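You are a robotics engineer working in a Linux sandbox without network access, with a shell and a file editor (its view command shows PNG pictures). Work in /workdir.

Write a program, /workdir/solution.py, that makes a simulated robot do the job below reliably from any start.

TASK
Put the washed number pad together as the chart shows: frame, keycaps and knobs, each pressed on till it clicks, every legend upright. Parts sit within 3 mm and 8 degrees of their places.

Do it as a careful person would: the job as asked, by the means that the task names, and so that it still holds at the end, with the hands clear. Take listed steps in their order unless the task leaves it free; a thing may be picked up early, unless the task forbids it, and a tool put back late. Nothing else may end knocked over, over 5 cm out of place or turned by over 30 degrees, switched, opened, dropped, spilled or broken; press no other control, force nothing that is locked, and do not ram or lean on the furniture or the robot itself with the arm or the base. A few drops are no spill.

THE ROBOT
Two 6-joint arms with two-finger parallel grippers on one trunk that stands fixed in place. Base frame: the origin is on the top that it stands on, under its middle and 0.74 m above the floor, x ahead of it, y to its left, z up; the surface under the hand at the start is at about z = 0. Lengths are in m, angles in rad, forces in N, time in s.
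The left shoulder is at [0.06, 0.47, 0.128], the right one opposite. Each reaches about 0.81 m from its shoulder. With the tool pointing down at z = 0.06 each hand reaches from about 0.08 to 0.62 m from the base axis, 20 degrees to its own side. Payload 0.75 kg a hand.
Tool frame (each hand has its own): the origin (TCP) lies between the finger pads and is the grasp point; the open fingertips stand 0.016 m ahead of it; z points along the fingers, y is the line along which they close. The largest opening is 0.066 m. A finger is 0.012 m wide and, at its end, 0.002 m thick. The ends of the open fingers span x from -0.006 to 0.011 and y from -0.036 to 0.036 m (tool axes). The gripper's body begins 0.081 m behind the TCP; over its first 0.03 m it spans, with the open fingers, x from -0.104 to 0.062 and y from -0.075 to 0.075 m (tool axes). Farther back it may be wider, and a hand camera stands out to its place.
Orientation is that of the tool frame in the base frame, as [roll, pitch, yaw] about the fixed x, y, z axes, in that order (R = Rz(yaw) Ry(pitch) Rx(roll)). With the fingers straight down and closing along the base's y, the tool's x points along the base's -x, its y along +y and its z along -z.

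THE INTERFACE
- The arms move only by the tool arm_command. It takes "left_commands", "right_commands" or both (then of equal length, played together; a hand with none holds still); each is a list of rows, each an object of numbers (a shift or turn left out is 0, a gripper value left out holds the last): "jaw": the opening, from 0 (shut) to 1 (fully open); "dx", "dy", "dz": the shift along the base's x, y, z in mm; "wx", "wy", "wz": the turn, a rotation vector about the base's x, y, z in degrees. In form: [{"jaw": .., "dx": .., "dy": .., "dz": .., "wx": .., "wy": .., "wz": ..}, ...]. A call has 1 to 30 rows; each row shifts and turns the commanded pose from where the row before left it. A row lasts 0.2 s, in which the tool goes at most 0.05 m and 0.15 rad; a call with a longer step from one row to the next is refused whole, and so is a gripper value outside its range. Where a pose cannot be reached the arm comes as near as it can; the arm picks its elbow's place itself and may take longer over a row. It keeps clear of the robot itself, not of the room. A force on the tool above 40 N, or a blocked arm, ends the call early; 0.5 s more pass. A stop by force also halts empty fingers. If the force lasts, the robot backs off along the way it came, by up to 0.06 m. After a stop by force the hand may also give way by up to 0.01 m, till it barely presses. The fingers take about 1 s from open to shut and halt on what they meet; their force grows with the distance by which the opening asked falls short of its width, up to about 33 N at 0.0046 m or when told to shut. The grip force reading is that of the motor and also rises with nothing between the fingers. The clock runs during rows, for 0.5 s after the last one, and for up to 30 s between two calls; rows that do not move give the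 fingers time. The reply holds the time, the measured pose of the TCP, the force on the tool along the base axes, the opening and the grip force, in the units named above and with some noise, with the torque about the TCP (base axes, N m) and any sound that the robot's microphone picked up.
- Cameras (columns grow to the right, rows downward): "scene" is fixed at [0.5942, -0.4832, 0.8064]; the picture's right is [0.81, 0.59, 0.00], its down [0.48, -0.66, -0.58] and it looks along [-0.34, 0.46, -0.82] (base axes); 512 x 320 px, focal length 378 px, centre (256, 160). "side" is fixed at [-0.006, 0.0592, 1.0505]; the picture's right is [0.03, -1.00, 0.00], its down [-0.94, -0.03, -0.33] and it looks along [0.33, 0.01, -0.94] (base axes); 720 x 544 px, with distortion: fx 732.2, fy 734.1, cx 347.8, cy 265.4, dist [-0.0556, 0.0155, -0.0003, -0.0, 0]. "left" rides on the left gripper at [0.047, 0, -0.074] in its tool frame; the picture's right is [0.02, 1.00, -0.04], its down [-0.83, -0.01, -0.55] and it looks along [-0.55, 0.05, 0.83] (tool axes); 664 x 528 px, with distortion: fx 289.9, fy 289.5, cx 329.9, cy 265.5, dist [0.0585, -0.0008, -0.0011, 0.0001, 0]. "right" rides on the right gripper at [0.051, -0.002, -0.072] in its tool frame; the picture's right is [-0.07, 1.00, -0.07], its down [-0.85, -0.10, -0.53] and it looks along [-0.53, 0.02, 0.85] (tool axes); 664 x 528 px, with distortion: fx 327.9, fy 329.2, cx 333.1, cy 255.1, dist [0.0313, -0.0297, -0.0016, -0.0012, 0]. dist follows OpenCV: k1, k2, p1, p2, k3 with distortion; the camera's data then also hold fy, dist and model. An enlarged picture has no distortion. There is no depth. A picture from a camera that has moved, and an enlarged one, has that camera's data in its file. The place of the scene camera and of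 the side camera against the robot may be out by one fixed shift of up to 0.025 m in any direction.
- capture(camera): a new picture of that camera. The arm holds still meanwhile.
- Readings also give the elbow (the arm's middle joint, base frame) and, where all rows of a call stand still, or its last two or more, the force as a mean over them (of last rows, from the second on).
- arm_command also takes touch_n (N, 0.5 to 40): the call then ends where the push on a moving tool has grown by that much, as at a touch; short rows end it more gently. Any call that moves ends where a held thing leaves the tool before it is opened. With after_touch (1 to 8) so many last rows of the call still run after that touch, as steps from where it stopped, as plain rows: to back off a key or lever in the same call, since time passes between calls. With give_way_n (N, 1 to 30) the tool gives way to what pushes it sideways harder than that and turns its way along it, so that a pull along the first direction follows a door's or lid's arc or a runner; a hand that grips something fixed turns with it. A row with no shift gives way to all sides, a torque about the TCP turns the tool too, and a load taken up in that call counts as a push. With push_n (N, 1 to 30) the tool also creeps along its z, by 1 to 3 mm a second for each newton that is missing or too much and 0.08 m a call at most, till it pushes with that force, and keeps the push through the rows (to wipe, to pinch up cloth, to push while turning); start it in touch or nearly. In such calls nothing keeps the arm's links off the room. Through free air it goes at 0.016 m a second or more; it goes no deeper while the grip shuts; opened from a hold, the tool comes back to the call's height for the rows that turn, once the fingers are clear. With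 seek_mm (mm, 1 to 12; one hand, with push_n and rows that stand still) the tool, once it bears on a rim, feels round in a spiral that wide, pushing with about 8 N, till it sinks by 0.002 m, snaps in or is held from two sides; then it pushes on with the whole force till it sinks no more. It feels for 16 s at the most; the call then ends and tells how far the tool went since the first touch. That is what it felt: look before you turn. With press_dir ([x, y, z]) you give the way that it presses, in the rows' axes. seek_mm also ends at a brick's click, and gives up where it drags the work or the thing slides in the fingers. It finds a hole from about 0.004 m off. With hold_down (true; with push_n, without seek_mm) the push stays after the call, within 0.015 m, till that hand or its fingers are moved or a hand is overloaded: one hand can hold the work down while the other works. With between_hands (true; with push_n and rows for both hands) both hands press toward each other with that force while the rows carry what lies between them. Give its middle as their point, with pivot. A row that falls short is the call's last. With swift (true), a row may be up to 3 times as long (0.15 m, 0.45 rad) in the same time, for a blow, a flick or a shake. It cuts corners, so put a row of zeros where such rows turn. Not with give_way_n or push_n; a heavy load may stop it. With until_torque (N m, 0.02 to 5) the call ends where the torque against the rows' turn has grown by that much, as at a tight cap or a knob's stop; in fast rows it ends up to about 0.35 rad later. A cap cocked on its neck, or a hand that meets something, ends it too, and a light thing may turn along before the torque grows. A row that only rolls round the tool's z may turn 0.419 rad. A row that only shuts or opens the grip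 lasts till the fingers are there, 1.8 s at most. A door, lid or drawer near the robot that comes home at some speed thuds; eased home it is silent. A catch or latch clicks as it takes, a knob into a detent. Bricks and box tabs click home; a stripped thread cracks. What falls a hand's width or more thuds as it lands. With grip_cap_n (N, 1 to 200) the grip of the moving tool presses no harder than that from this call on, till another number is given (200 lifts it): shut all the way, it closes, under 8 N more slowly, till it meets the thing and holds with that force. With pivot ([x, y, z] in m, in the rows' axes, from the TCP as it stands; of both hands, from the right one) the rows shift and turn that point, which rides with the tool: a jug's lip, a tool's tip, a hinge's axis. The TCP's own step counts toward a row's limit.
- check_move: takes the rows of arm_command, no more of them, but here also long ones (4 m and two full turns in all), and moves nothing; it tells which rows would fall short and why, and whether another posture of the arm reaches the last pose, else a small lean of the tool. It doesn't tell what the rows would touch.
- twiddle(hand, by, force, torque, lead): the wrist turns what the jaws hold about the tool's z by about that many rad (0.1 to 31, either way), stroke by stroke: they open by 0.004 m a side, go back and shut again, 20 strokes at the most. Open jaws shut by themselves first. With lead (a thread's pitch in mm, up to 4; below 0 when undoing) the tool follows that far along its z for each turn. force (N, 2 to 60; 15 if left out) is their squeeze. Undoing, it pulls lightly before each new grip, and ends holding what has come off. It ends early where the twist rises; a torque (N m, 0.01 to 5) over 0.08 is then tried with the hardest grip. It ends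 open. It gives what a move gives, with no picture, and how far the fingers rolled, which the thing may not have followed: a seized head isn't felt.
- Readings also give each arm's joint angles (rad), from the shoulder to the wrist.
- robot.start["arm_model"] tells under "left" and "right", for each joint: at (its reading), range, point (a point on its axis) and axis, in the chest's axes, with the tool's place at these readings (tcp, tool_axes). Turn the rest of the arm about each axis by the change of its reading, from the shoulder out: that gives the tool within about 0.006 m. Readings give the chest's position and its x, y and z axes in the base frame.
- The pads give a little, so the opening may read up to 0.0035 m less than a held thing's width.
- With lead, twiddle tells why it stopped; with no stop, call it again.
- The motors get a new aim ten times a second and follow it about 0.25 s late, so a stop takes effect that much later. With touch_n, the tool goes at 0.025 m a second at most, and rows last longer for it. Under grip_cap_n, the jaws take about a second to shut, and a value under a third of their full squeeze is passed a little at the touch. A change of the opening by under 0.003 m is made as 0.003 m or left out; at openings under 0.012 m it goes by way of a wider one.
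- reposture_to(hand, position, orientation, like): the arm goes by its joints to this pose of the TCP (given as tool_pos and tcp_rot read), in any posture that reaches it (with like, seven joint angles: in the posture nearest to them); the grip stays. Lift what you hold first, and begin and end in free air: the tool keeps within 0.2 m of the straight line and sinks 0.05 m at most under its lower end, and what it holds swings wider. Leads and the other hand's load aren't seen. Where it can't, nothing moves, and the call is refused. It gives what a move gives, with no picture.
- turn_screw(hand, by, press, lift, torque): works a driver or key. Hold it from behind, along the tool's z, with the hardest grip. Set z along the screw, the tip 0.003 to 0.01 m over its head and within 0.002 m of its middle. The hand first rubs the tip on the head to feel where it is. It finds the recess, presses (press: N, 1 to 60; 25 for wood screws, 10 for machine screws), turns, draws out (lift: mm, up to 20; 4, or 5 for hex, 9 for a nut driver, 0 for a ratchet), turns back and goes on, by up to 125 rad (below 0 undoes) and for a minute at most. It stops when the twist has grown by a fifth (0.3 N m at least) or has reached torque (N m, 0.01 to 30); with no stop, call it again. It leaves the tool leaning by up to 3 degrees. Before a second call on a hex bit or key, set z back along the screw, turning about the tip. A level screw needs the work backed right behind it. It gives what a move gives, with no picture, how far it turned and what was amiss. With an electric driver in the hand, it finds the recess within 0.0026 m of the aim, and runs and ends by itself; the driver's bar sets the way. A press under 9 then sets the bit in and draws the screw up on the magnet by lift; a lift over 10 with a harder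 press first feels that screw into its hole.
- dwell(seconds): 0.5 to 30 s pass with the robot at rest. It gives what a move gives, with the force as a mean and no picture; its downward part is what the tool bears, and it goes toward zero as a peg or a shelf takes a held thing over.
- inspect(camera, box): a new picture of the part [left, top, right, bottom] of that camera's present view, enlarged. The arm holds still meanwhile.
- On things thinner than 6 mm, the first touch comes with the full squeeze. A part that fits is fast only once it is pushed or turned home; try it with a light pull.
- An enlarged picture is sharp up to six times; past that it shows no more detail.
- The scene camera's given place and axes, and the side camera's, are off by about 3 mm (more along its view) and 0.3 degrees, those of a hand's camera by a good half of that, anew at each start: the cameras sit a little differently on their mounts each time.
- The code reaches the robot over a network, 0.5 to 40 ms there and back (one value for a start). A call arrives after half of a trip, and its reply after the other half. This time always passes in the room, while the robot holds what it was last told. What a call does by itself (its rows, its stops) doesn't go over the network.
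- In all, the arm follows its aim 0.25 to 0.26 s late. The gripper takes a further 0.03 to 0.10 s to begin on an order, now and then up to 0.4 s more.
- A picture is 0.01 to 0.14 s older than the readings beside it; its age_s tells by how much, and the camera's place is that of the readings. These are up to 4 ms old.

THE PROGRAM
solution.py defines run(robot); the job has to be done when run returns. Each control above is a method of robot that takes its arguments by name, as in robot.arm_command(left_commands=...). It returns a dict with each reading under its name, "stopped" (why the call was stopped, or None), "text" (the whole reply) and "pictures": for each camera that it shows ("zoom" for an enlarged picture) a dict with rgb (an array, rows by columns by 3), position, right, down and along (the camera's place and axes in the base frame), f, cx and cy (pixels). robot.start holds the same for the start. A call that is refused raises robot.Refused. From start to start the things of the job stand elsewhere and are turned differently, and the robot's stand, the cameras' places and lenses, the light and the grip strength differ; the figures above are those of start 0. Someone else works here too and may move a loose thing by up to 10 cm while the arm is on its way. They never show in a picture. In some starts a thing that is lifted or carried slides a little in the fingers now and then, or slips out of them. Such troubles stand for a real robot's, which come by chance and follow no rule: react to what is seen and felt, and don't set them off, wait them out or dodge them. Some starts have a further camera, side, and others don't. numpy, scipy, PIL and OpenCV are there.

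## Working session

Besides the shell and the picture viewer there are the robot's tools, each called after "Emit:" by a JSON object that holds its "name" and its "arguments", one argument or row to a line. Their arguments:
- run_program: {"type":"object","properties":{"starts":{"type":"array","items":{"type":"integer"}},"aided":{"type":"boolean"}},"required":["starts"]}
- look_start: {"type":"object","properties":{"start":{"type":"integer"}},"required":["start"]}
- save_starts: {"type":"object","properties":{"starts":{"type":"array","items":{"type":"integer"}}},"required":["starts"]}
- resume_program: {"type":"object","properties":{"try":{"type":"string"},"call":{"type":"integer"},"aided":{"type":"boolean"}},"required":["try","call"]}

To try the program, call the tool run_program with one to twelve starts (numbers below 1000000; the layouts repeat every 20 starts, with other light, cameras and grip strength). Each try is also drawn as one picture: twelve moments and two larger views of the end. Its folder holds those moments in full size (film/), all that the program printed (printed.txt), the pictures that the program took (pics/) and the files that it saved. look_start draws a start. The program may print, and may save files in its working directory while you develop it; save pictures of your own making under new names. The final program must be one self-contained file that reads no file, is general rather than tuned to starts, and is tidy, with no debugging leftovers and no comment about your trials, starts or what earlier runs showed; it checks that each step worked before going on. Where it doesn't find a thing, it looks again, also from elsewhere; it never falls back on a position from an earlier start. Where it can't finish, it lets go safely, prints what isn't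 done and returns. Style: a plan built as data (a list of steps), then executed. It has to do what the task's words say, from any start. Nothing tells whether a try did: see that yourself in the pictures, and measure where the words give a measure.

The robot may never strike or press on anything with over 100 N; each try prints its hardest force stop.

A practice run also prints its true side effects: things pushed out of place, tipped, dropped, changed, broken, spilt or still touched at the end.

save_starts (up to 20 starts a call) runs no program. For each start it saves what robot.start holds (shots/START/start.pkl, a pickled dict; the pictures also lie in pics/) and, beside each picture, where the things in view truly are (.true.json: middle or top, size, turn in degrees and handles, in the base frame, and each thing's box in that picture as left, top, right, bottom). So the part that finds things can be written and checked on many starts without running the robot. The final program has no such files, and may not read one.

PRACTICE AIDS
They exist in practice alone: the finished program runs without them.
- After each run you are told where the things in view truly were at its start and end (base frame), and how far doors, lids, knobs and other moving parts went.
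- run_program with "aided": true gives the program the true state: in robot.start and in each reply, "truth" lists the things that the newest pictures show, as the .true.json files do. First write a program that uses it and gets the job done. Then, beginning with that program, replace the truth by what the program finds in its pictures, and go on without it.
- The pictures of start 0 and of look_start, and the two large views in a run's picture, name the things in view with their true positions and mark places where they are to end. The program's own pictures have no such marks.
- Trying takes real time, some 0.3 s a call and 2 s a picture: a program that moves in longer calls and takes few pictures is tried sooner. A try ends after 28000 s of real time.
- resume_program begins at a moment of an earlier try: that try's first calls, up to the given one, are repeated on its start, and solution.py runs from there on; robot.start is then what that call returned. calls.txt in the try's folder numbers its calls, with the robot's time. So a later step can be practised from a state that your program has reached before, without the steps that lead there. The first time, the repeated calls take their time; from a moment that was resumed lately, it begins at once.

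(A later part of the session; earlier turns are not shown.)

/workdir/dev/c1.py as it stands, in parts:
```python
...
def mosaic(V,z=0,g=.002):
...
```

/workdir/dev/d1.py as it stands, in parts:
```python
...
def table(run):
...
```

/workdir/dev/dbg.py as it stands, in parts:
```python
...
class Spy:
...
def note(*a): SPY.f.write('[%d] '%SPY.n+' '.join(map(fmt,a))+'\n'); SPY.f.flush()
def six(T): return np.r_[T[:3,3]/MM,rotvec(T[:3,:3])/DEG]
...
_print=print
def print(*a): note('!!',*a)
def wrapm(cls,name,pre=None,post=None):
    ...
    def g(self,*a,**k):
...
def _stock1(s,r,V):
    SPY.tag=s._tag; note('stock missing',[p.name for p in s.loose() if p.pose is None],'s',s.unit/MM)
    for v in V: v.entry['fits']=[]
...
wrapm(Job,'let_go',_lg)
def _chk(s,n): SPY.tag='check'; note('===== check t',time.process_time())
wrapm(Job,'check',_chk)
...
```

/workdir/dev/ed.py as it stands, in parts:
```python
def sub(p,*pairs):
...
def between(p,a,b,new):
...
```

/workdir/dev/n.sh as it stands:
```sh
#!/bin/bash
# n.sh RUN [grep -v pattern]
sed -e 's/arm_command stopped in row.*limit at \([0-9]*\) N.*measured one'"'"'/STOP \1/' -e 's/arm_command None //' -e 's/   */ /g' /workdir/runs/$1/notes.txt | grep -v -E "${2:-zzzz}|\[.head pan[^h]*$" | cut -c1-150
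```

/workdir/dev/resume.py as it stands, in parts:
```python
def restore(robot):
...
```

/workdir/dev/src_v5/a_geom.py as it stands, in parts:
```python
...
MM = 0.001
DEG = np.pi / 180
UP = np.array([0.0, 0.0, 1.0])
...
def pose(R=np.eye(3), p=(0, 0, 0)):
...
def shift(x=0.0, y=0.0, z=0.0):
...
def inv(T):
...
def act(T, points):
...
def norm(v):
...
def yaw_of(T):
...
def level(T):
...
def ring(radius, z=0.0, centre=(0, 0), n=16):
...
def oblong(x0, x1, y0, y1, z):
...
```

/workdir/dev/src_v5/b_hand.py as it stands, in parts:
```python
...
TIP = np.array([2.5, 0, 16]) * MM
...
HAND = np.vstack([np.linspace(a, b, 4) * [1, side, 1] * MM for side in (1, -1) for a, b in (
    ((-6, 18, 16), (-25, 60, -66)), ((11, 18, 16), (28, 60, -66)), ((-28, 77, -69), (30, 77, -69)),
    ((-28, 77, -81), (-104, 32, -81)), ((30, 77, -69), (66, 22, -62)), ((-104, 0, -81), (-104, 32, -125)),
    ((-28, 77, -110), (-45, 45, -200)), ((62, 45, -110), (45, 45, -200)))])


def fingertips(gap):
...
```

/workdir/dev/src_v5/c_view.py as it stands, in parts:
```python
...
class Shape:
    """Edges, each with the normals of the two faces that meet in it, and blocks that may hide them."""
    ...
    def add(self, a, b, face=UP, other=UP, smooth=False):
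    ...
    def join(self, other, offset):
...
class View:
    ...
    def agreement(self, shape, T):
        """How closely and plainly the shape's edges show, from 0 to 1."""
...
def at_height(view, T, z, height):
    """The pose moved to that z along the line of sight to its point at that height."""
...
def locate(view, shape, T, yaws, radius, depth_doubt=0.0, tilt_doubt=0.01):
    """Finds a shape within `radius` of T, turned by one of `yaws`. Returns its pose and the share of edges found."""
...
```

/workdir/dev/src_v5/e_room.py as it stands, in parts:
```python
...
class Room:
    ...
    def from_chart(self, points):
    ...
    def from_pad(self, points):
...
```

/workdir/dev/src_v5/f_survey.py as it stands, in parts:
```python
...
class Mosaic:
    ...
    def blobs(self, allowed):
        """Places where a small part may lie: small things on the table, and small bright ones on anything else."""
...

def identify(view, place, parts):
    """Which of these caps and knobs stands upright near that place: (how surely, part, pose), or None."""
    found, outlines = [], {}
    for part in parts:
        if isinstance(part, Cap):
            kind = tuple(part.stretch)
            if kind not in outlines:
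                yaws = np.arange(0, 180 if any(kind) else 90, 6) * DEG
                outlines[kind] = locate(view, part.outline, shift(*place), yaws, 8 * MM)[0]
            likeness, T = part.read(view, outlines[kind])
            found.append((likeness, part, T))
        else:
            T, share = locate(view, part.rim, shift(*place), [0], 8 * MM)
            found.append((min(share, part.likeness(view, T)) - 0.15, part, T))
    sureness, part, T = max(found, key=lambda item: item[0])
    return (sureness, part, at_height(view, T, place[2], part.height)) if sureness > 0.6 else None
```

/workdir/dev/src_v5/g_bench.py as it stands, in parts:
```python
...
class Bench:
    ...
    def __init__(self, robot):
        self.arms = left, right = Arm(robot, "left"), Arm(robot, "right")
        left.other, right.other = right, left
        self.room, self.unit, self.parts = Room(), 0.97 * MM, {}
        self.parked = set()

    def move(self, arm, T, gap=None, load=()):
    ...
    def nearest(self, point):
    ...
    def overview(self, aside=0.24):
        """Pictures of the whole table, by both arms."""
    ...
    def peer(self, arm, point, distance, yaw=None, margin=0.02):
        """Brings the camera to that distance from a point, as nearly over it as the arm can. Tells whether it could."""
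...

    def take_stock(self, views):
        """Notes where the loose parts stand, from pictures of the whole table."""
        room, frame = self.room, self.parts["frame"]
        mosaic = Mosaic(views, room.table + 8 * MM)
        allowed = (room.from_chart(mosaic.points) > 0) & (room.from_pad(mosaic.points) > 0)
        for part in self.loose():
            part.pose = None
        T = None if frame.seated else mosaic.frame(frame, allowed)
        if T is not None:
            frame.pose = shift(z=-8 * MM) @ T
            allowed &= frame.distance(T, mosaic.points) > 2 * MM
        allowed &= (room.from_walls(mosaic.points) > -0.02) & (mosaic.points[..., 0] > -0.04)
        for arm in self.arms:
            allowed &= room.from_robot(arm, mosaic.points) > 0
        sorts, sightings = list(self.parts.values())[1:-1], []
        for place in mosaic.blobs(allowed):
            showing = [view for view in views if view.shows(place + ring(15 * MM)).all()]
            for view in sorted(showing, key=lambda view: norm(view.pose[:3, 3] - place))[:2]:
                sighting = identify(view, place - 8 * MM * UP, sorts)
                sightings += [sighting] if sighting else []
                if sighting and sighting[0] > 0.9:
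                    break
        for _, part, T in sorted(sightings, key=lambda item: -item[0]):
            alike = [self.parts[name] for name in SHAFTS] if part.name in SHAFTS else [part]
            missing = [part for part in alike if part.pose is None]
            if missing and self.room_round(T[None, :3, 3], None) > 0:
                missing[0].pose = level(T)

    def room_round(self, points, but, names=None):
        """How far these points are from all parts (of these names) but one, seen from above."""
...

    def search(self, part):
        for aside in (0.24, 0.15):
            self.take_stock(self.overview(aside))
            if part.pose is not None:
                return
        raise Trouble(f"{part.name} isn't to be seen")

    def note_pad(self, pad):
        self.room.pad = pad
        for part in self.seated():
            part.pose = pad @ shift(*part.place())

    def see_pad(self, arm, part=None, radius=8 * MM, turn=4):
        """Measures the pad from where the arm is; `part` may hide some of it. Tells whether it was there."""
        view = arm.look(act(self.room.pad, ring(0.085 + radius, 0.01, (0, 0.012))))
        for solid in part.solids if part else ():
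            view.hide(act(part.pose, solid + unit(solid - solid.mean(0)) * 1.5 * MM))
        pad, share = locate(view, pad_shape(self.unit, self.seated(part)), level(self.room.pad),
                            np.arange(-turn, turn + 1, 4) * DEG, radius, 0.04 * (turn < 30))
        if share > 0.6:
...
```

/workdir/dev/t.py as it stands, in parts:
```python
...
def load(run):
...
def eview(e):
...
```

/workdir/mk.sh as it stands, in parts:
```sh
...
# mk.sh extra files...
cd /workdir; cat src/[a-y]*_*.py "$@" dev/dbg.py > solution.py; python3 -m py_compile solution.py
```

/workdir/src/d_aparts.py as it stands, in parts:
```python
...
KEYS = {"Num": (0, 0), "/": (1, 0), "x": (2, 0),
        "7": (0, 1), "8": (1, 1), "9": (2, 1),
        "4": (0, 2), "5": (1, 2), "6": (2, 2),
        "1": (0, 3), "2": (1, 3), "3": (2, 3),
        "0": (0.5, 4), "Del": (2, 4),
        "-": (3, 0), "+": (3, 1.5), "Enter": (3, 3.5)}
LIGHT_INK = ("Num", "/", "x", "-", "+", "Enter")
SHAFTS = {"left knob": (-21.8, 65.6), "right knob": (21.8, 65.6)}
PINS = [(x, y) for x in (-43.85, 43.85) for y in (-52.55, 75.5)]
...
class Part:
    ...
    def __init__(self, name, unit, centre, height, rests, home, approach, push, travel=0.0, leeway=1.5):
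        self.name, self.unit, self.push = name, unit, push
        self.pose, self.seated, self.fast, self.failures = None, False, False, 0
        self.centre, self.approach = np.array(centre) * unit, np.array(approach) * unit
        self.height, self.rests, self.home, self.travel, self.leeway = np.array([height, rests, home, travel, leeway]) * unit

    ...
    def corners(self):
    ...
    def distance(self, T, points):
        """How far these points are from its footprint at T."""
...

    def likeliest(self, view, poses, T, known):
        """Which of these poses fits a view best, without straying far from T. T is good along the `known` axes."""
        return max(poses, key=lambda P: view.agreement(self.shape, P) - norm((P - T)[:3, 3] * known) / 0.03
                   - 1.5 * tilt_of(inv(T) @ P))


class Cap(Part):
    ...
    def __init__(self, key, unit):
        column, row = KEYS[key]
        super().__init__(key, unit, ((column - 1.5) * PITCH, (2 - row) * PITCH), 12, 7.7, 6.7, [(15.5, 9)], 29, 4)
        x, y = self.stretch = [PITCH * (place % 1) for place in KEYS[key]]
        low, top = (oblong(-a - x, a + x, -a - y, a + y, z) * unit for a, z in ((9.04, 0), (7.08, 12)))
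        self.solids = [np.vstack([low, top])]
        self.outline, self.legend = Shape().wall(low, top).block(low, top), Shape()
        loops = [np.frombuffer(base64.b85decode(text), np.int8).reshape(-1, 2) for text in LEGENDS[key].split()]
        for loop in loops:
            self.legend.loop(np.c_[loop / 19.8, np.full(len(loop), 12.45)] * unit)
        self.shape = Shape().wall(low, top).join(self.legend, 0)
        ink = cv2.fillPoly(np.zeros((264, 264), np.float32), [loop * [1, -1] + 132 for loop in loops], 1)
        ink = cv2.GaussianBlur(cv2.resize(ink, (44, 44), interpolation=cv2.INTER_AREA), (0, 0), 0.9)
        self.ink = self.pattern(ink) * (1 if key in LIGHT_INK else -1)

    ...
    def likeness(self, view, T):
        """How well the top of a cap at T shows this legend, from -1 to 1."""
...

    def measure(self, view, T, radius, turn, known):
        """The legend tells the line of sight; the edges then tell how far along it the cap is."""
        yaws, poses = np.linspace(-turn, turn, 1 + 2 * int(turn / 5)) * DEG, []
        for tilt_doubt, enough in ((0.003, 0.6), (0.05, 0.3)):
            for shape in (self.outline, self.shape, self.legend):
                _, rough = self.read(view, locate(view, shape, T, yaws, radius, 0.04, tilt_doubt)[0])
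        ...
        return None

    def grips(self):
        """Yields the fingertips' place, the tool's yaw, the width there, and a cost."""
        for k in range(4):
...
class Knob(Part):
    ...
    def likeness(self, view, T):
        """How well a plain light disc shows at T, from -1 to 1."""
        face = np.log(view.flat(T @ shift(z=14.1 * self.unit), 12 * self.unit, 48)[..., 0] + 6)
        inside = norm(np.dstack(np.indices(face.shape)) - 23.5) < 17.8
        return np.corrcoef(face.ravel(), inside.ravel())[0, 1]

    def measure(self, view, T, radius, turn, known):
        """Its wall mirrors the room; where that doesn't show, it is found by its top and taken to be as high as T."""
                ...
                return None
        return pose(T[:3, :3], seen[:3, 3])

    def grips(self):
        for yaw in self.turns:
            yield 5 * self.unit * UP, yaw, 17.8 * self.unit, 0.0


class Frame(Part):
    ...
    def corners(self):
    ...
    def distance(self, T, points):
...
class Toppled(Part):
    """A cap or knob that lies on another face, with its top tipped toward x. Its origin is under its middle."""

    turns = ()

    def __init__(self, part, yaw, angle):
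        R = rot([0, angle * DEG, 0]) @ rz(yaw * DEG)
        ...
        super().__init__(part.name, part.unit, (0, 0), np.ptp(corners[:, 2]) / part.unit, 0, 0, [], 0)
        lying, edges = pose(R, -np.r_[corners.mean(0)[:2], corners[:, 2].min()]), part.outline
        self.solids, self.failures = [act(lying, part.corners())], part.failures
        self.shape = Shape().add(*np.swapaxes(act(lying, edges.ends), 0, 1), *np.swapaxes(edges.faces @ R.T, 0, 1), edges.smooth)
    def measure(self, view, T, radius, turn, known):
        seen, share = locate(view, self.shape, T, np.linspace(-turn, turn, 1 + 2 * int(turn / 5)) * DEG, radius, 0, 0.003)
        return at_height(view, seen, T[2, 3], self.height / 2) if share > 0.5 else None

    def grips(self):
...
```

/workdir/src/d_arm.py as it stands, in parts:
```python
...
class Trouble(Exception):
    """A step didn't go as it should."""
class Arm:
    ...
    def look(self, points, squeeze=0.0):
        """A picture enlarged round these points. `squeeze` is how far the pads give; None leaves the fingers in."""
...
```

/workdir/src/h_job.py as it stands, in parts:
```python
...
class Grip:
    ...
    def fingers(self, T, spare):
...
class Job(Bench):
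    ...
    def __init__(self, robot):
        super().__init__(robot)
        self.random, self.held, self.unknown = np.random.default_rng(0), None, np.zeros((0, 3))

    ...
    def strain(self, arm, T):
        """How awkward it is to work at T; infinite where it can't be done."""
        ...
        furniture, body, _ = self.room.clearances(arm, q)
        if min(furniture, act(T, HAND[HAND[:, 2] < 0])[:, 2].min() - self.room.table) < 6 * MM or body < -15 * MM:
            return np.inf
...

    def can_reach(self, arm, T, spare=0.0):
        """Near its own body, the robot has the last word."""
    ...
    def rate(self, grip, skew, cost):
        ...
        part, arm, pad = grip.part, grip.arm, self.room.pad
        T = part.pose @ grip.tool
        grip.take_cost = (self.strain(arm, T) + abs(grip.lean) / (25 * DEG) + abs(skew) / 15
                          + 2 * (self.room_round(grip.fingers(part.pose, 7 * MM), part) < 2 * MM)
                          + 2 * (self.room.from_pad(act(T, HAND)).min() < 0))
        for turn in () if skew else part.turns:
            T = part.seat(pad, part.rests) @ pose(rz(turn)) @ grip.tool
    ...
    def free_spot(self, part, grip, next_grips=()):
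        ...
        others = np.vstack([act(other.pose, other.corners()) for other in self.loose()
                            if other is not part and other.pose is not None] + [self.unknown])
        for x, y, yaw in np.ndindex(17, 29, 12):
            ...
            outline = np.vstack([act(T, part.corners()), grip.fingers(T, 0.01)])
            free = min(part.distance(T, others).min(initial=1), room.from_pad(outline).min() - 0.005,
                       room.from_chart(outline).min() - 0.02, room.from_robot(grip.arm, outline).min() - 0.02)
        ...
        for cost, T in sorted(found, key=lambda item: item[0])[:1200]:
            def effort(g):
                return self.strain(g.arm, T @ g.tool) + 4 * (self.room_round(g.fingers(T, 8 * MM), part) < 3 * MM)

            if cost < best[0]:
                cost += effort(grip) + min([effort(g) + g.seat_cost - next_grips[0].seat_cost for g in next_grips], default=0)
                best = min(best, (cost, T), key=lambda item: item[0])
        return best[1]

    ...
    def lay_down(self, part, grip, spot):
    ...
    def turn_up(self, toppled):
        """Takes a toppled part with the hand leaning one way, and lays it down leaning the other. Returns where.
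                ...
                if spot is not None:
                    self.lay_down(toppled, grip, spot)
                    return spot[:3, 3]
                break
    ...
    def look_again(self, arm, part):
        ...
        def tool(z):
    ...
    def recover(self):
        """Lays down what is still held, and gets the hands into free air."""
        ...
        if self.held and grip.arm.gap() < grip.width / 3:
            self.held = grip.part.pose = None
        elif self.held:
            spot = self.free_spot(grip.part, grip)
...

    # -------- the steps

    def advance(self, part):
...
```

View /workdir/v/m.png

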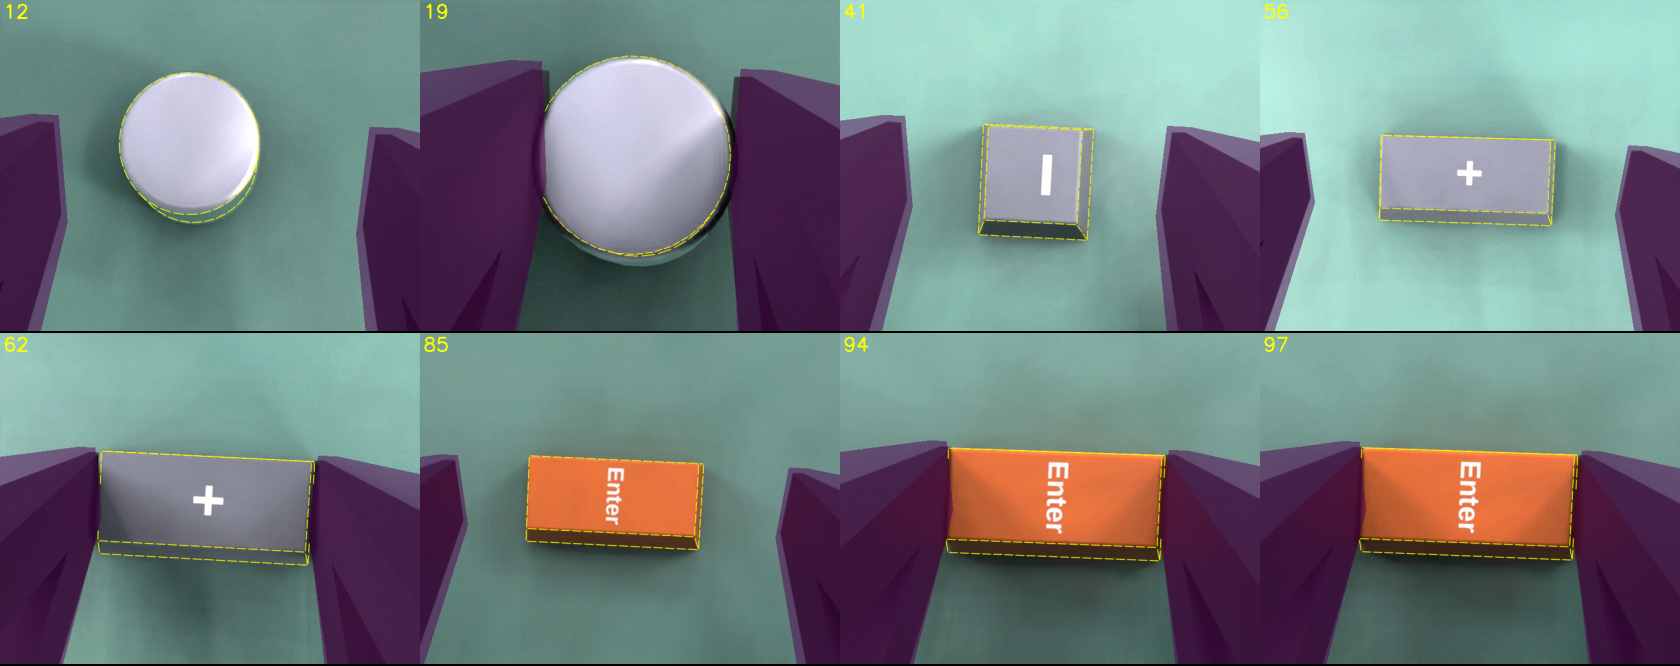

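```bash
cd /workdir/dev && PYTHONPATH=. python3 - <<'EOF'
from ed import *
sub('src/b_hand.py','''((62, 45, -110), (45, 45, -200)))])
''','''((62, 45, -110), (45, 45, -200)))])
BODY = HAND[HAND[:, 2] < -30 * MM]
''')
sub('src/d_aparts.py',
'''    def grips(self):
        """Yields the fingertips' place''','''    def other_faces(self):
        sides = [Toppled(self, yaw, 99.3, 180) for yaw in (0, 90)[:1 + any(self.stretch)]]
        return sides + [Toppled(self, 90 * bool(self.stretch[0]), 180, 90)]

    def grips(self):
        """Yields the fingertips' place''',
'''        return pose(T[:3, :3], seen[:3, 3])

''','''        return pose(T[:3, :3], seen[:3, 3])

    def other_faces(self):
        return [Toppled(self, 0, 90, 90), Toppled(self, 0, 180, 0)]

''',
'''    """A cap or knob that lies on another face, with its top tipped toward x. Its origin is under its middle."""
''','''    """A cap or knob that lies on another face, with its top tipped toward x. Its origin is under its middle.

    Turned by more than `span` degrees either way, it looks the same again.
    """
''','def __init__(self, part, yaw, angle):','def __init__(self, part, yaw, angle, span):',
'self.solids, self.failures = [act(lying, part.corners())], part.failures','self.solids, self.failures, self.span = [act(lying, part.corners())], part.failures, span',
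'''        seen, share = locate(view, self.shape, T, np.linspace(-turn, turn, 1 + 2 * int(turn / 5)) * DEG, radius, 0, 0.003)
        return at_height(view, seen, T[2, 3], self.height / 2) if share > 0.5 else None
''','''        turn = min(turn, self.span)
        seen, share = locate(view, self.shape, T, np.linspace(-turn, turn, 1 + 2 * int(turn / 5)) * DEG, radius, 0, 0.003)
        seen = at_height(view, seen, T[2, 3], self.height / 2)
        return pose((seen if turn else T)[:3, :3], seen[:3, 3]) if share > 0.4 else None
''')
sub('src/f_survey.py','def identify(view, place, parts):','def identify(view, place, parts, radius):',
'yaws, 8 * MM)[0]','yaws, radius)[0]','[0], 8 * MM)','[0], radius)')
sub('src/g_bench.py',
'        self.parked = set()\n','        self.parked, self.unknown = set(), []\n',
'''        sorts, sightings = list(self.parts.values())[1:-1], []
        for place in mosaic.blobs(allowed):''','''        places, sightings = [place - 8 * MM * UP for place in mosaic.blobs(allowed)], []
        for place in places:''',
'identify(view, place - 8 * MM * UP, sorts)','identify(view, place, self.sorts(), 8 * MM)',
'''            alike = [self.parts[name] for name in SHAFTS] if part.name in SHAFTS else [part]
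            missing = [part for part in alike if part.pose is None]
            if missing and self.room_round(T[None, :3, 3], None) > 0:
                missing[0].pose = level(T)
''','''            self.note_part(part, T)
        self.unknown = [place for place in places if self.room_round(place[None], None) > 3 * MM]

    def note_part(self, part, T):
        alike = [self.parts[name] for name in SHAFTS] if part.name in SHAFTS else [part]
        missing = [part for part in alike if part.pose is None]
        if missing and self.room_round(T[None, :3, 3], None) > 0:
            missing[0].pose = level(T)
''',
'''    def take_stock(self, views):
        """Notes where the loose parts stand, from pictures of the whole table."""''','''    def sorts(self):
        return [self.parts[name] for name in (*KEYS, "left knob")]

    def take_stock(self, views):
        """Notes where the loose parts stand, and where other small things lie, from pictures of the whole table."""''')
between('src/g_bench.py','    def search(self, part):','    def note_pad(','''    def examine(self, part, T):
        """Looks closely at what lies near T. Notes an upright part; returns a toppled one like this, or None."""
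        place, near = T[:3, 3], self.nearest(T[:3, 3])
        arm = next((arm for arm in (near, near.other) if self.peer(arm, place, 0.17)), None)
        if arm is None:
            return None
        view = arm.look(place + ring(0.045))
        sighting = identify(view, place, self.sorts(), 15 * MM)
        if sighting:
            return self.note_part(*sighting[1:])
        found = [(0.4, None)]
        for toppled in part.other_faces():
            toppled.pose = toppled.measure(view, T, 15 * MM, 180, UP)
            found += [] if toppled.pose is None else [(view.agreement(toppled.shape, toppled.pose), toppled)]
        return max(found, key=lambda item: item[0])[1]

''')
sub('src/d_aparts.py','''    def likeliest(self, view''','''    def other_faces(self):
        """The ways it may lie after a fall."""
        return []

    def likeliest(self, view''')
sub('src/h_job.py','self.random, self.held, self.unknown = np.random.default_rng(0), None, np.zeros((0, 3))','self.random, self.held = np.random.default_rng(0), None',
'act(T, HAND[HAND[:, 2] < 0])','act(T, BODY)',
'''        T = part.pose @ grip.tool
        grip.take_cost = (self.strain(arm, T) + abs(grip.lean) / (25 * DEG) + abs(skew) / 15
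                          + 2 * (self.room_round(grip.fingers(part.pose, 7 * MM), part) < 2 * MM)
                          + 2 * (self.room.from_pad(act(T, HAND)).min() < 0))
''','''        grip.take_cost = self.effort(grip, part.pose) + abs(grip.lean) / (25 * DEG) + abs(skew) / 15
''',
'''    def can_reach(self, arm''','''    def effort(self, grip, at):
        """How awkward a grip is with the part standing on the table at that pose."""
        T = at @ grip.tool
        if self.room.from_pad(act(T, BODY)).min() < 0:
            return np.inf
        crowded = self.room_round(grip.fingers(at, 7 * MM), grip.part) < 2.5 * MM
        return self.strain(grip.arm, T) + 3 * crowded + 2 * (self.room.from_pad(act(T, HAND)).min() < 0)

    def can_reach(self, arm''',
'''if other is not part and other.pose is not None] + [self.unknown])''','''if other is not part and other.pose is not None] + [room.pad[:3, 3], *self.unknown])''',
'part.distance(T, others).min(initial=1)','part.distance(T, others).min()',
'''            def effort(g):
                return self.strain(g.arm, T @ g.tool) + 4 * (self.room_round(g.fingers(T, 8 * MM), part) < 3 * MM)

            if cost < best[0]:
                cost += effort(grip) + min([effort(g) + g.seat_cost - next_grips[0].seat_cost for g in next_grips], default=0)
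''','''            if cost < best[0]:
                cost += self.effort(grip, T)
                cost += min([self.effort(g, T) + g.seat_cost - next_grips[0].seat_cost for g in next_grips], default=0)
''',
'''                    self.lay_down(toppled, grip, spot)
                    return spot[:3, 3]''','''                    self.lay_down(toppled, grip, spot)
                    return spot''',
'''    # -------- the steps
''','''    def search(self, part):
        """Looks for a part all over the table. If it doesn't stand there, it may have fallen over."""
        for aside in (0.24, 0.15):
            self.take_stock(self.overview(aside))
            for place in sorted(self.unknown, key=lambda place: norm(place - part.lost_at))[:5]:
                T = shift(*place)
                for _ in range(7):
                    toppled = part.pose is None and self.examine(part, T)
                    if not toppled:
                        break
                    T = self.turn_up(toppled)
            if part.pose is not None:
                return
        if not self.look_again(self.nearest(self.room.pad[:3, 3]), part):
            part.pose = None
            raise Trouble(f"{part.name} isn't to be seen")

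    # -------- the steps
''',
'''            self.held = grip.part.pose = None
''','''            self.held, grip.part.pose, grip.part.lost_at = None, None, act(grip.arm.tool(), TIP)
''')
sub('src/d_aparts.py','''self.pose, self.seated, self.fast, self.failures = None, False, False, 0''','''self.pose, self.seated, self.fast, self.failures, self.lost_at = None, False, False, 0, np.array([0.25, 0, 0])''')
EOF
cat > f4.py <<'EOF'
from t import *
for run in sys.argv[1:]:
  for e in load(run)['log']:
    if 'what' in e:
        u=e['unit']; parts={p.name:p for p in [*(Cap(k,u) for k in KEYS),Knob('left knob',u)]}; v=eview(e); p=e['place']
        s=identify(v,p,list(parts.values()),15*MM); K=parts['left knob']; T,sh=locate(v,K.rim,shift(*p),[0],15*MM); o=''
        for t in parts[e['what'].replace('right','left')].other_faces():
            P,share=locate(v,t.shape,shift(*p),np.linspace(-t.span,t.span,1+2*int(t.span/5))*DEG,15*MM,0,.003); Q=t.measure(v,shift(*p),15*MM,180,UP)
            o+=' | %.2f %.2f %s dz %.1f yaw %.0f'%(share,v.agreement(t.shape,P),Q is not None and round(v.agreement(t.shape,Q),2),(P[2,3]-p[2])/MM,yaw_of(P)/DEG)
        print(e['n'],e['what'],s and (round(s[0],2),s[1].name),'knob %.2f %.2f'%(sh,K.likeness(v,T)),o)
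EOF
python3 f4.py 026_start37
```

```text
4 9 None knob 0.34 0.76  | 0.90 0.75 0.66 dz -1.3 yaw 166 | 0.39 0.31 False dz -5.5 yaw 75
8 9 None knob 0.00 -0.06  | 0.00 0.00 False dz 6.1 yaw 178 | 0.00 0.00 False dz 6.2 yaw -92
35 left knob None knob 0.47 0.70  | 0.60 0.40 0.2 dz -4.1 yaw -27 | 0.34 0.19 False dz -5.4 yaw -2
38 left knob None knob 0.00 -0.22  | 0.00 0.00 False dz 6.1 yaw -92 | 0.00 0.00 False dz 6.1 yaw -2
78 + None knob 0.16 0.57  | 0.83 0.76 0.29 dz 3.9 yaw -178 | 0.75 0.72 0.03 dz -13.7 yaw -178 | 0.43 0.36 0.03 dz -6.3 yaw 2
81 + None knob 0.00 0.21  | 0.00 0.00 False dz 6.1 yaw 178 | 0.00 0.00 False dz 5.7 yaw 178 | 0.00 0.00 False dz 6.2 yaw -92
113 Enter None knob 0.19 0.62  | 0.65 0.64 0.51 dz -1.1 yaw -177 | 0.78 0.76 0.03 dz -12.7 yaw -177 | 0.40 0.38 False dz -7.7 yaw 3
116 Enter None knob 0.00 -0.31  | 0.00 0.00 False dz 6.1 yaw 178 | 0.00 0.00 False dz 5.7 yaw 178 | 0.00 0.00 False dz 6.1 yaw -92
```

```bash
cd /workdir/dev && PYTHONPATH=. python3 - <<'EOF'
from ed import *
between('src/d_aparts.py','''    def measure(self, view, T, radius, turn, known):
        turn = min(turn, self.span)''','''    def grips(self):
        for yaw in (0, np.pi)''','''    def find(self, view, T, radius, turn):
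        """How surely it lies near T and as high as T, and its pose."""
        turn = min(turn, self.span)
        seen, _ = locate(view, self.shape, T, np.linspace(-turn, turn, 1 + 2 * int(turn / 5)) * DEG, radius, 0, 0.003)
        sureness = view.agreement(self.shape, seen) - abs(seen[2, 3] - T[2, 3]) / 0.04
        return sureness, pose((seen if turn else T)[:3, :3], at_height(view, seen, T[2, 3], self.height / 2)[:3, 3])

    def measure(self, view, T, radius, turn, known):
        sureness, seen = self.find(view, T, radius, turn)
        return seen if sureness > 0.1 else None

''')
sub('src/g_bench.py','''        found = [(0.4, None)]
        for toppled in part.other_faces():
            toppled.pose = toppled.measure(view, T, 15 * MM, 180, UP)
            found += [] if toppled.pose is None else [(view.agreement(toppled.shape, toppled.pose), toppled)]
''','''        found = [(0.2, None)]
        for toppled in part.other_faces():
            sureness, toppled.pose = toppled.find(view, T, 15 * MM, 180)
            found.append((sureness, toppled))
''')
sub('dev/dbg.py','def _chk(s,n)','''_find=Toppled.find
def find(s,v,T,*a):
    r=_find(s,v,T,*a); note('    find',r[0],six(inv(T)@r[1]),'h',s.height/MM); v.entry.update(what=s.name,place=T[:3,3],unit=s.unit); return r
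Toppled.find=find
wrapm(Job,'examine',None,lambda s,r,p,T:note('examine',T[:3,3]/MM,r and r.height/MM,p.pose is not None))
wrapm(Job,'take',lambda s,p,g:isinstance(p,Toppled) and note('take',g.arm.name,g.tool[0,2],g.take_cost))
def _chk(s,n)''',"'s',s.unit/MM)","'s',s.unit/MM,'unknown',*[p[:2]/MM for p in s.unknown])")
EOF
cat > x13.py <<'EOF'
def run(robot):
    J=restore(robot); SPY.tag='x'
    for name,n in (('left knob',2),('+',2),('6',2)):
        part=J.cur=J.parts[name]; T=part.pose; part.pose=None; note('===== spoil',name)
        for k in range(n):
            t=Toppled(part,0,-k*(90 if 'knob' in name else 99.3),0 if 'knob' in name and not k else 180); t.pose=T
            try: T=J.turn_up(t)
            except Trouble as e: print(e); J.recover(); break
    for name in ('9','+','6','left knob'):
        part=J.cur=J.parts[name]; note('===== seek',name)
        for k in range(3):
            try:
                if part.pose is None: J.search(part)
            except Trouble as e: print(e); part.failures+=1; J.recover()
    _print([n for n,p in J.parts.items() if p.pose is None])
EOF
cd ..; bash mk.sh dev/state_025_start37_376.py dev/resume.py dev/x13.py
```

```text
(no output)
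```

Emit:
{"name": "resume_program", "arguments": {
  "try": "025_start37",
  "call": 376
}}

```text
start 37: the program ran to its end; ended at 1137 s after 613 calls; force stops 3, the hardest at 40 N; side effects: none; picture: runs/027_start37/film.png
truly, at the start (base frame, m): number pad middle [0.355, -0.02, 0.01], turned 83.0 degrees; top frame middle [0.257, 0.216, -0.005], turned -180.0 degrees; num lock keycap middle [0.371, 0.293, -0.003], turned 110.0 degrees; divide keycap middle [0.23, -0.33, -0.003], turned -45.0 degrees; times keycap middle [0.331, -0.12, -0.003], turned 97.0 degrees; minus keycap middle [0.245, -0.009, -0.003], turned 128.0 degrees; seven keycap middle [0.142, -0.024, -0.003], turned -127.0 degrees; eight keycap middle [0.257, -0.424, -0.003], turned 53.0 degrees; nine keycap middle [0.086, -0.07, -0.003], turned -42.0 degrees; plus keycap middle [0.358, -0.169, -0.003], turned -15.0 degrees; four keycap middle [0.176, 0.003, -0.003], turned 30.0 degrees; five keycap middle [0.141, -0.3, -0.003], turned -126.0 degrees; six keycap middle [0.386, 0.186, -0.003], turned -166.0 degrees; one keycap middle [0.142, 0.212, -0.003], turned -41.0 degrees; two keycap middle [0.365, -0.33, -0.003], turned -16.0 degrees; three keycap middle [0.392, 0.366, -0.003], turned 66.0 degrees
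truly, at the end (base frame, m): number pad middle [0.353, -0.033, 0.01], turned 75.0 degrees; top frame middle [0.353, -0.033, 0.016], turned 75.0 degrees; num lock keycap middle [0.322, -0.052, 0.024], turned -105.0 degrees; divide keycap middle [0.327, -0.035, 0.024], turned -105.0 degrees; times keycap middle [0.332, -0.017, 0.024], turned -106.0 degrees; minus keycap middle [0.245, -0.009, -0.003], turned 128.0 degrees; seven keycap middle [0.34, -0.057, 0.024], turned -105.0 degrees; eight keycap middle [0.344, -0.04, 0.024], turned -106.0 degrees; nine keycap middle [0.22, 0.037, -0.003], turned -151.0 degrees; plus keycap middle [0.396, -0.184, -0.003], turned 149.0 degrees; four keycap middle [0.176, 0.003, -0.003], turned 30.0 degrees; five keycap middle [0.141, -0.3, -0.003], turned -126.0 degrees; six keycap middle [0.37, 0.172, -0.003], turned -6.0 degrees; one keycap middle [0.142, 0.212, -0.003], turned -41.0 degrees; two keycap middle [0.365, -0.33, -0.003], turned -16.0 degrees; three keycap middle [0.392, 0.366, -0.003], turned 66.0 degrees
['6']
```

```bash
cd /workdir/dev && bash n.sh 027_start37 'check_move|settle|bear|pressed| see | gap ' | cut -c1-150
```

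```text
[1] ===== spoil left knob
[1] take right -0.57 1.40
[4] find 0.61 [-1.8 -2.6 -0.0 0.0 0.0 0.0] h 13.38
[10] find 0.37 [-0.8 -0.1 0.0 0.0 0.0 0.0] h 13.38
[10] held [-0.6 0.2 6.7] roll 0.00
[15] find 0.39 [-0.1 -0.2 0.0 0.0 0.0 0.0] h 13.38
[15] held [-3.0 0.2 4.9] roll 0.02
[28] find 0.09 [-1.7 -0.0 -0.0 0.0 0.0 0.0] h 13.38
[28] take right -0.57 1.40
[31] find 0.47 [-1.9 1.0 -0.0 -0.0 0.0 -0.0] h 16.89
[39] find 0.36 [-0.3 -1.0 -0.0 -0.0 0.4 1.2] h 16.89
[39] held [-2.2 0.6 5.9] roll -0.02
[52] find 0.22 [-6.8 -1.2 0.0 0.0 0.0 0.4] h 16.89
[52] ===== spoil +
[52] take right -0.57 1.40
[55] find 0.61 [1.3 -0.5 -0.0 0.1 0.0 0.2] h 11.38
[60] find 0.57 [0.1 -0.2 0.0 -0.0 0.0 -0.0] h 11.38
[60] held [-2.3 0.1 6.8] roll 0.41
[65] find 0.54 [-0.1 -2.1 0.0 0.0 -0.3 0.2] h 11.38
[65] held [-1.6 0.5 5.7] roll -0.03
[78] find 0.15 [1.1 1.4 0.0 0.0 -0.0 1.8] h 11.38
[78] take right -0.57 1.40
[82] find 0.62 [2.7 -1.1 -0.0 0.0 0.1 -1.5] h 16.93
[86] find 0.77 [0.5 -0.0 0.0 0.0 -0.1 -0.2] h 16.93
[86] held [-2.4 -0.4 5.0] roll 0.28
[99] find 0.46 [2.0 5.6 0.0 -0.0 -0.0 0.3] h 16.93
[99] ===== spoil 6
[99] take left -0.00 0.00
[105] find 0.84 [-0.1 -1.0 -0.0 -0.1 0.1 0.2] h 11.38
[109] find 0.70 [-0.8 1.1 0.0 0.0 0.0 -1.0] h 11.38
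[109] held [-1.1 0.1 1.8] roll -0.08
[113] find 0.69 [-0.2 -0.9 0.0 0.1 0.1 1.4] h 11.38
[113] held [-1.8 0.1 4.8] roll -0.40
[121] find 0.75 [0.5 -1.2 -0.0 -0.1 0.3 0.1] h 11.38
[121] held [-2.5 0.1 4.2] roll -0.59
[134] find 0.89 [1.2 0.4 -0.0 0.1 0.1 -0.2] h 11.38
[134] take left -0.57 1.40
[137] find 0.19 [-1.4 0.6 -0.0 0.0 -0.0 -0.1] h 16.93
[143] find 0.12 [-4.8 1.8 -0.0 -0.1 0.0 8.0] h 16.93
[143] held [2.2 -0.8 5.9] roll 0.59
[156] find 0.34 [-12.3 -2.7 -0.0 0.1 -0.0 -5.7] h 16.93
[156] ===== seek 9
[218] stock missing ['9', '6', '+'] s 0.95 unknown [242.2 -62.6] [365.9 -154.7] [371.1 176.9] [428.8 -21.6] [531.0 458.3] [554.7 440.7] [582.6 269.5] 
[221] find 0.76 [-1.4 -0.3 0.0 -0.0 0.1 165.6] h 16.93
[221] find 0.23 [-4.2 0.2 0.0 -0.0 -0.0 75.8] h 11.38
[221] examine [242.2 -62.6 -8.0] 16.93 False
[221] take left -0.57 1.40
[226] find 0.73 [-0.6 -0.4 0.0 -0.2 0.0 0.5] h 16.93
[234] find 0.52 [0.4 0.9 -0.0 0.0 -0.0 -2.1] h 16.93
[234] held [-1.4 -0.2 6.1] roll 0.65
[247] find 0.00 [-1.2 0.3 -0.0 -0.0 -0.0 -21.9] h 16.93
[250] examine [220.0 40.0 -8.0] None True
[250] ===== seek +
[312] stock missing ['6', '+'] s 0.95 unknown [366.0 -155.0] [371.3 176.8] [429.1 -18.3] [514.0 449.3] [545.3 449.1] [578.9 269.6] [562.4 383.4] [577.
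[315] find 0.15 [-9.5 11.5 -0.0 0.0 0.0 173.9] h 16.93
[315] find 0.19 [-14.8 2.5 0.0 -0.0 0.0 73.4] h 34.76
[315] find 0.03 [-10.4 9.2 0.0 -0.0 -0.0 -21.9] h 11.38
[315] examine [429.1 -18.3 -8.0] None False
[318] find 0.34 [-0.6 1.0 -0.0 0.0 -0.0 -179.7] h 16.93
[318] find 0.20 [-1.7 9.6 0.0 0.0 0.0 169.0] h 34.76
[318] find 0.46 [-1.1 0.9 -0.0 0.0 -0.0 0.2] h 11.38
[318] examine [366.0 -155.0 -8.0] 11.38 False
[318] take right -0.57 1.40
[322] find 0.72 [0.7 -1.2 0.0 0.0 -0.2 0.3] h 11.38
[327] find 0.63 [-0.4 0.9 -0.0 0.0 -0.1 0.5] h 11.38
[327] held [-0.6 -0.4 7.3] roll 0.06
[332] find 0.50 [2.2 0.5 -0.0 0.0 -0.0 0.3] h 11.38
[332] held [-5.1 0.7 4.7] roll -0.09
[345] find 0.17 [-0.7 5.1 0.0 -0.0 0.0 1.3] h 11.38
[348] find 0.65 [-0.2 4.2 -0.0 0.1 0.1 1.7] h 16.93
[348] find 0.24 [0.5 -5.4 0.0 -0.0 -0.0 1.1] h 34.76
[348] find 0.21 [-2.0 5.0 0.0 -0.0 -0.0 2.0] h 11.38
[348] examine [400.0 -180.0 -8.0] 16.93 False
[348] take right -0.57 3.94
[351] find 0.68 [2.0 -0.3 0.0 0.1 -0.1 -0.3] h 16.93
[358] find 0.72 [1.3 -1.0 0.0 0.2 -0.4 0.3] h 16.93
[358] held [-2.3 -0.0 5.9] roll 0.31
[371] find 0.17 [0.6 -0.9 0.0 -0.0 0.0 0.2] h 16.93
[374] examine [400.0 -180.0 -8.0] None True
[374] ===== seek 6
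[438] stock missing ['6'] s 0.95 unknown [371.3 176.5] [428.9 -21.4] [532.3 459.7] [551.3 445.2] [582.7 269.5] [579.3 348.9] [-34.9 5.2] [-27.0 -45.2]
[441] find 0.30 [-5.6 11.4 -0.0 0.0 0.0 173.9] h 16.93
[441] find 0.39 [-18.8 0.1 -0.0 0.0 -0.0 83.6] h 11.38
[441] examine [429.4 -1.0 -8.0] 11.38 False
[441] take left -0.57 8.81
[446] find 0.43 [-12.2 0.2 0.0 0.0 0.1 0.4] h 11.38
[452] STOP 40]
[452] !! the left arm stopped: stopped in row 4 (left hand): the force on the tool passed its limit at 40 N (the readings are from after the stop); th
[519] stock missing ['6'] s 0.95 unknown [371.1 176.4] [397.9 -74.0] [427.5 -26.6] [543.9 450.5] [584.9 269.6] [551.6 412.7] [562.2 382.5] [578.9 349.
[522] find 0.36 [-0.6 15.3 -0.0 0.0 0.0 -14.6] h 16.93
[522] find 0.48 [2.4 15.9 0.0 0.0 -0.0 75.3] h 11.38
[522] examine [397.9 -74.0 -8.0] 11.38 False
[522] take right -0.00 5.00
[525] find 0.37 [10.3 2.7 -0.0 -0.0 0.0 0.1] h 11.38
[530] STOP 40]
[530] !! the right arm stopped: stopped in row 4 (right hand): the force on the tool passed its limit at 40 N (the readings are from after the stop); 
[599] stock missing ['6'] s 0.95 unknown [371.3 176.3] [398.9 -73.7] [427.6 -26.0] [526.9 457.9] [580.8 269.7] [552.7 437.2] [577.0 351.0] [-33.9 6.0]
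[602] find 0.33 [1.1 15.9 0.0 0.0 -0.0 -104.8] h 16.93
[602] find 0.48 [1.5 16.0 0.0 0.0 -0.0 -14.7] h 11.38
[602] examine [398.9 -73.7 -8.0] 11.38 False
[602] take right -0.17 2.40
[606] find 0.43 [-2.7 0.3 0.0 -0.0 0.1 -0.0] h 11.38
[609] STOP 40]
[609] !! the right arm stopped: stopped in row 4 (right hand): the force on the tool passed its limit at 40 N (the readings are from after the stop); 
[613] ===== seek left knob
[613] real 754.36 cpu 147.85
```

```bash
cd /workdir/dev && python3 show.py 027_start37 4 420 31 39 52r 318 322 156r 441 522
```

```text
(no output)
```

View /workdir/v/m.png

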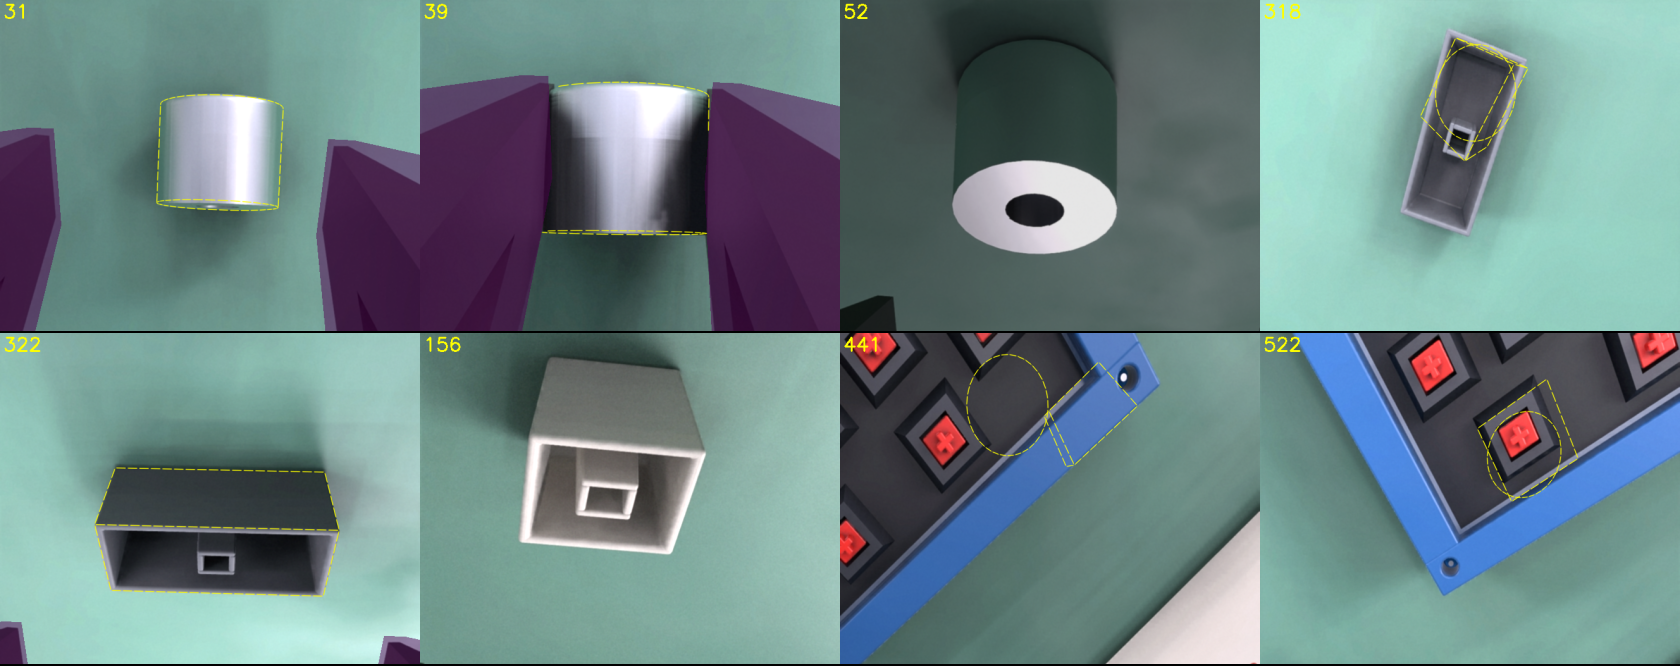

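```bash
cd /workdir/dev && PYTHONPATH=. python3 - <<'EOF'
from ed import *
sub('src/d_aparts.py',
'''        self.solids = [np.vstack([low, top])]
        self.outline, self.legend''','''        self.solids = [np.vstack([low, top])]
        self.hollows = [oblong(-a, a, -b, b, 0) * unit for a, b in ((8.05 + x, 8.05 + y), (2.1, 2.1))]
        self.outline, self.legend''',
'''        self.solids = [np.vstack([low, top])]
        self.outline = self.shape''','''        self.solids, self.hollows = [np.vstack([low, top])], [ring(3.2) * unit]
        self.outline = self.shape''',
'''        """How well a plain light disc shows at T, from -1 to 1."""''','''        """How well a light disc without a hole shows at T, from -1 to 1."""''',
'''        inside = norm(np.dstack(np.indices(face.shape)) - 23.5) < 17.8
        return np.corrcoef(face.ravel(), inside.ravel())[0, 1]''','''        radii = norm(np.dstack(np.indices(face.shape)) - 23.5) / 2
        if np.median(face[radii < 2.5]) < np.percentile(face[abs(radii - 6) < 1.5], 20) - 0.5:
            return -1.0
        return np.corrcoef(face.ravel(), radii.ravel() < 8.9)[0, 1]''',
'''        lying, edges = pose(R, -np.r_[corners.mean(0)[:2], corners[:, 2].min()]), part.outline
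''','''        lying, edges = pose(R, -np.r_[corners.mean(0)[:2], corners[:, 2].min()]), Shape().join(part.outline, 0)
        for loop in part.hollows:
            edges.add(loop, np.roll(loop, -1, 0), -UP, -UP)
''')
between('src/g_bench.py','    def examine(self, part, T):','    def note_pad(','''    def examine(self, part, guesses):
        """Looks closely near these poses. Notes the parts that stand there; returns a toppled one like this, or None."""
        room, best = self.room, (0.25, None)
        for T in guesses:
            place, near = T[:3, 3], self.nearest(T[:3, 3])
            arm = next((arm for arm in (near, near.other) if self.peer(arm, place, 0.17)), None)
            view = arm and arm.look(place + ring(0.045))
            sighting = view and identify(view, place, self.sorts(), 15 * MM)
            if sighting:
                self.note_part(*sighting[1:])
            for toppled in part.other_faces() if view and not sighting else ():
                sureness, toppled.pose = toppled.find(view, T, 15 * MM, 180)
                middle = toppled.pose[None, :3, 3]
                if min(*room.from_pad(middle), *room.from_chart(middle), self.room_round(middle, None)) > 0:
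                    best = max(best, (sureness, toppled), key=lambda item: item[0])
            if part.pose is not None:
                return None
            if best[0] > 0.55:
                break
        return best[1]

''')
between('src/h_job.py','''            for place in sorted(self.unknown''','''            if part.pose is not None:
                return
''','''            guesses = [shift(*place) for place in sorted(self.unknown, key=lambda place: norm(place - part.lost_at))[:8]]
            for _ in range(7):
                toppled = part.pose is None and self.examine(part, guesses)
                if not toppled:
                    break
                guesses = [self.turn_up(toppled)]
''')
sub('src/g_bench.py','''        self.unknown = [place for place in places if self.room_round(place[None], None) > 3 * MM]''','''        self.unknown = [place for place in places if self.room_round(place[None], None) > 3 * MM and room.from_chart(place) > 0.01]''')
sub('dev/dbg.py',"note('examine',T[:3,3]/MM,","note('examine',")
EOF
python3 f4.py 026_start37 | grep -v "0.00 0.00"; cd ..; sed -i "s/(('left knob',2),('+',2),('6',2))/(('left knob',2),('right knob',1),('0',1),('2',2))/; s/('9','+','6','left knob')/('left knob','right knob','0','2','9')/" dev/x13.py;  bash mk.sh dev/state_025_start37_376.py dev/resume.py dev/x13.py
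```

```text
4 9 None knob 0.34 0.76  | 0.82 0.78 0.7 dz -1.3 yaw 166 | 0.30 0.18 0.18 dz 0.4 yaw 71
35 left knob None knob 0.47 0.70  | 0.57 0.38 0.22 dz -3.7 yaw -27 | 0.50 0.22 False dz -7.8 yaw 2
78 + None knob 0.16 0.57  | 0.83 0.76 0.29 dz 3.8 yaw -178 | 0.75 0.72 0.03 dz -13.7 yaw -178 | 0.22 0.19 False dz -5.7 yaw 2
113 Enter None knob 0.19 0.62  | 0.65 0.64 0.51 dz -1.1 yaw -177 | 0.78 0.76 0.03 dz -12.7 yaw -177 | 0.19 0.19 False dz -3.8 yaw 3
```

Emit:
{"name": "resume_program", "arguments": {
  "try": "025_start37",
  "call": 376
}}

```text
start 37: the program ran to its end; ended at 735 s after 235 calls; force stops 0; side effects: none; picture: runs/028_start37/film.png
truly, at the start (base frame, m): number pad middle [0.355, -0.02, 0.01], turned 83.0 degrees; top frame middle [0.257, 0.216, -0.005], turned -180.0 degrees; num lock keycap middle [0.371, 0.293, -0.003], turned 110.0 degrees; divide keycap middle [0.23, -0.33, -0.003], turned -45.0 degrees; times keycap middle [0.331, -0.12, -0.003], turned 97.0 degrees; minus keycap middle [0.245, -0.009, -0.003], turned 128.0 degrees; seven keycap middle [0.142, -0.024, -0.003], turned -127.0 degrees; eight keycap middle [0.257, -0.424, -0.003], turned 53.0 degrees; nine keycap middle [0.086, -0.07, -0.003], turned -42.0 degrees; plus keycap middle [0.358, -0.169, -0.003], turned -15.0 degrees; four keycap middle [0.176, 0.003, -0.003], turned 30.0 degrees; five keycap middle [0.141, -0.3, -0.003], turned -126.0 degrees; six keycap middle [0.386, 0.186, -0.003], turned -166.0 degrees; one keycap middle [0.142, 0.212, -0.003], turned -41.0 degrees; two keycap middle [0.365, -0.33, -0.003], turned -16.0 degrees; three keycap middle [0.392, 0.366, -0.003], turned 66.0 degrees
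truly, at the end (base frame, m): 
['9', '2', '0', 'left knob', 'right knob']
```

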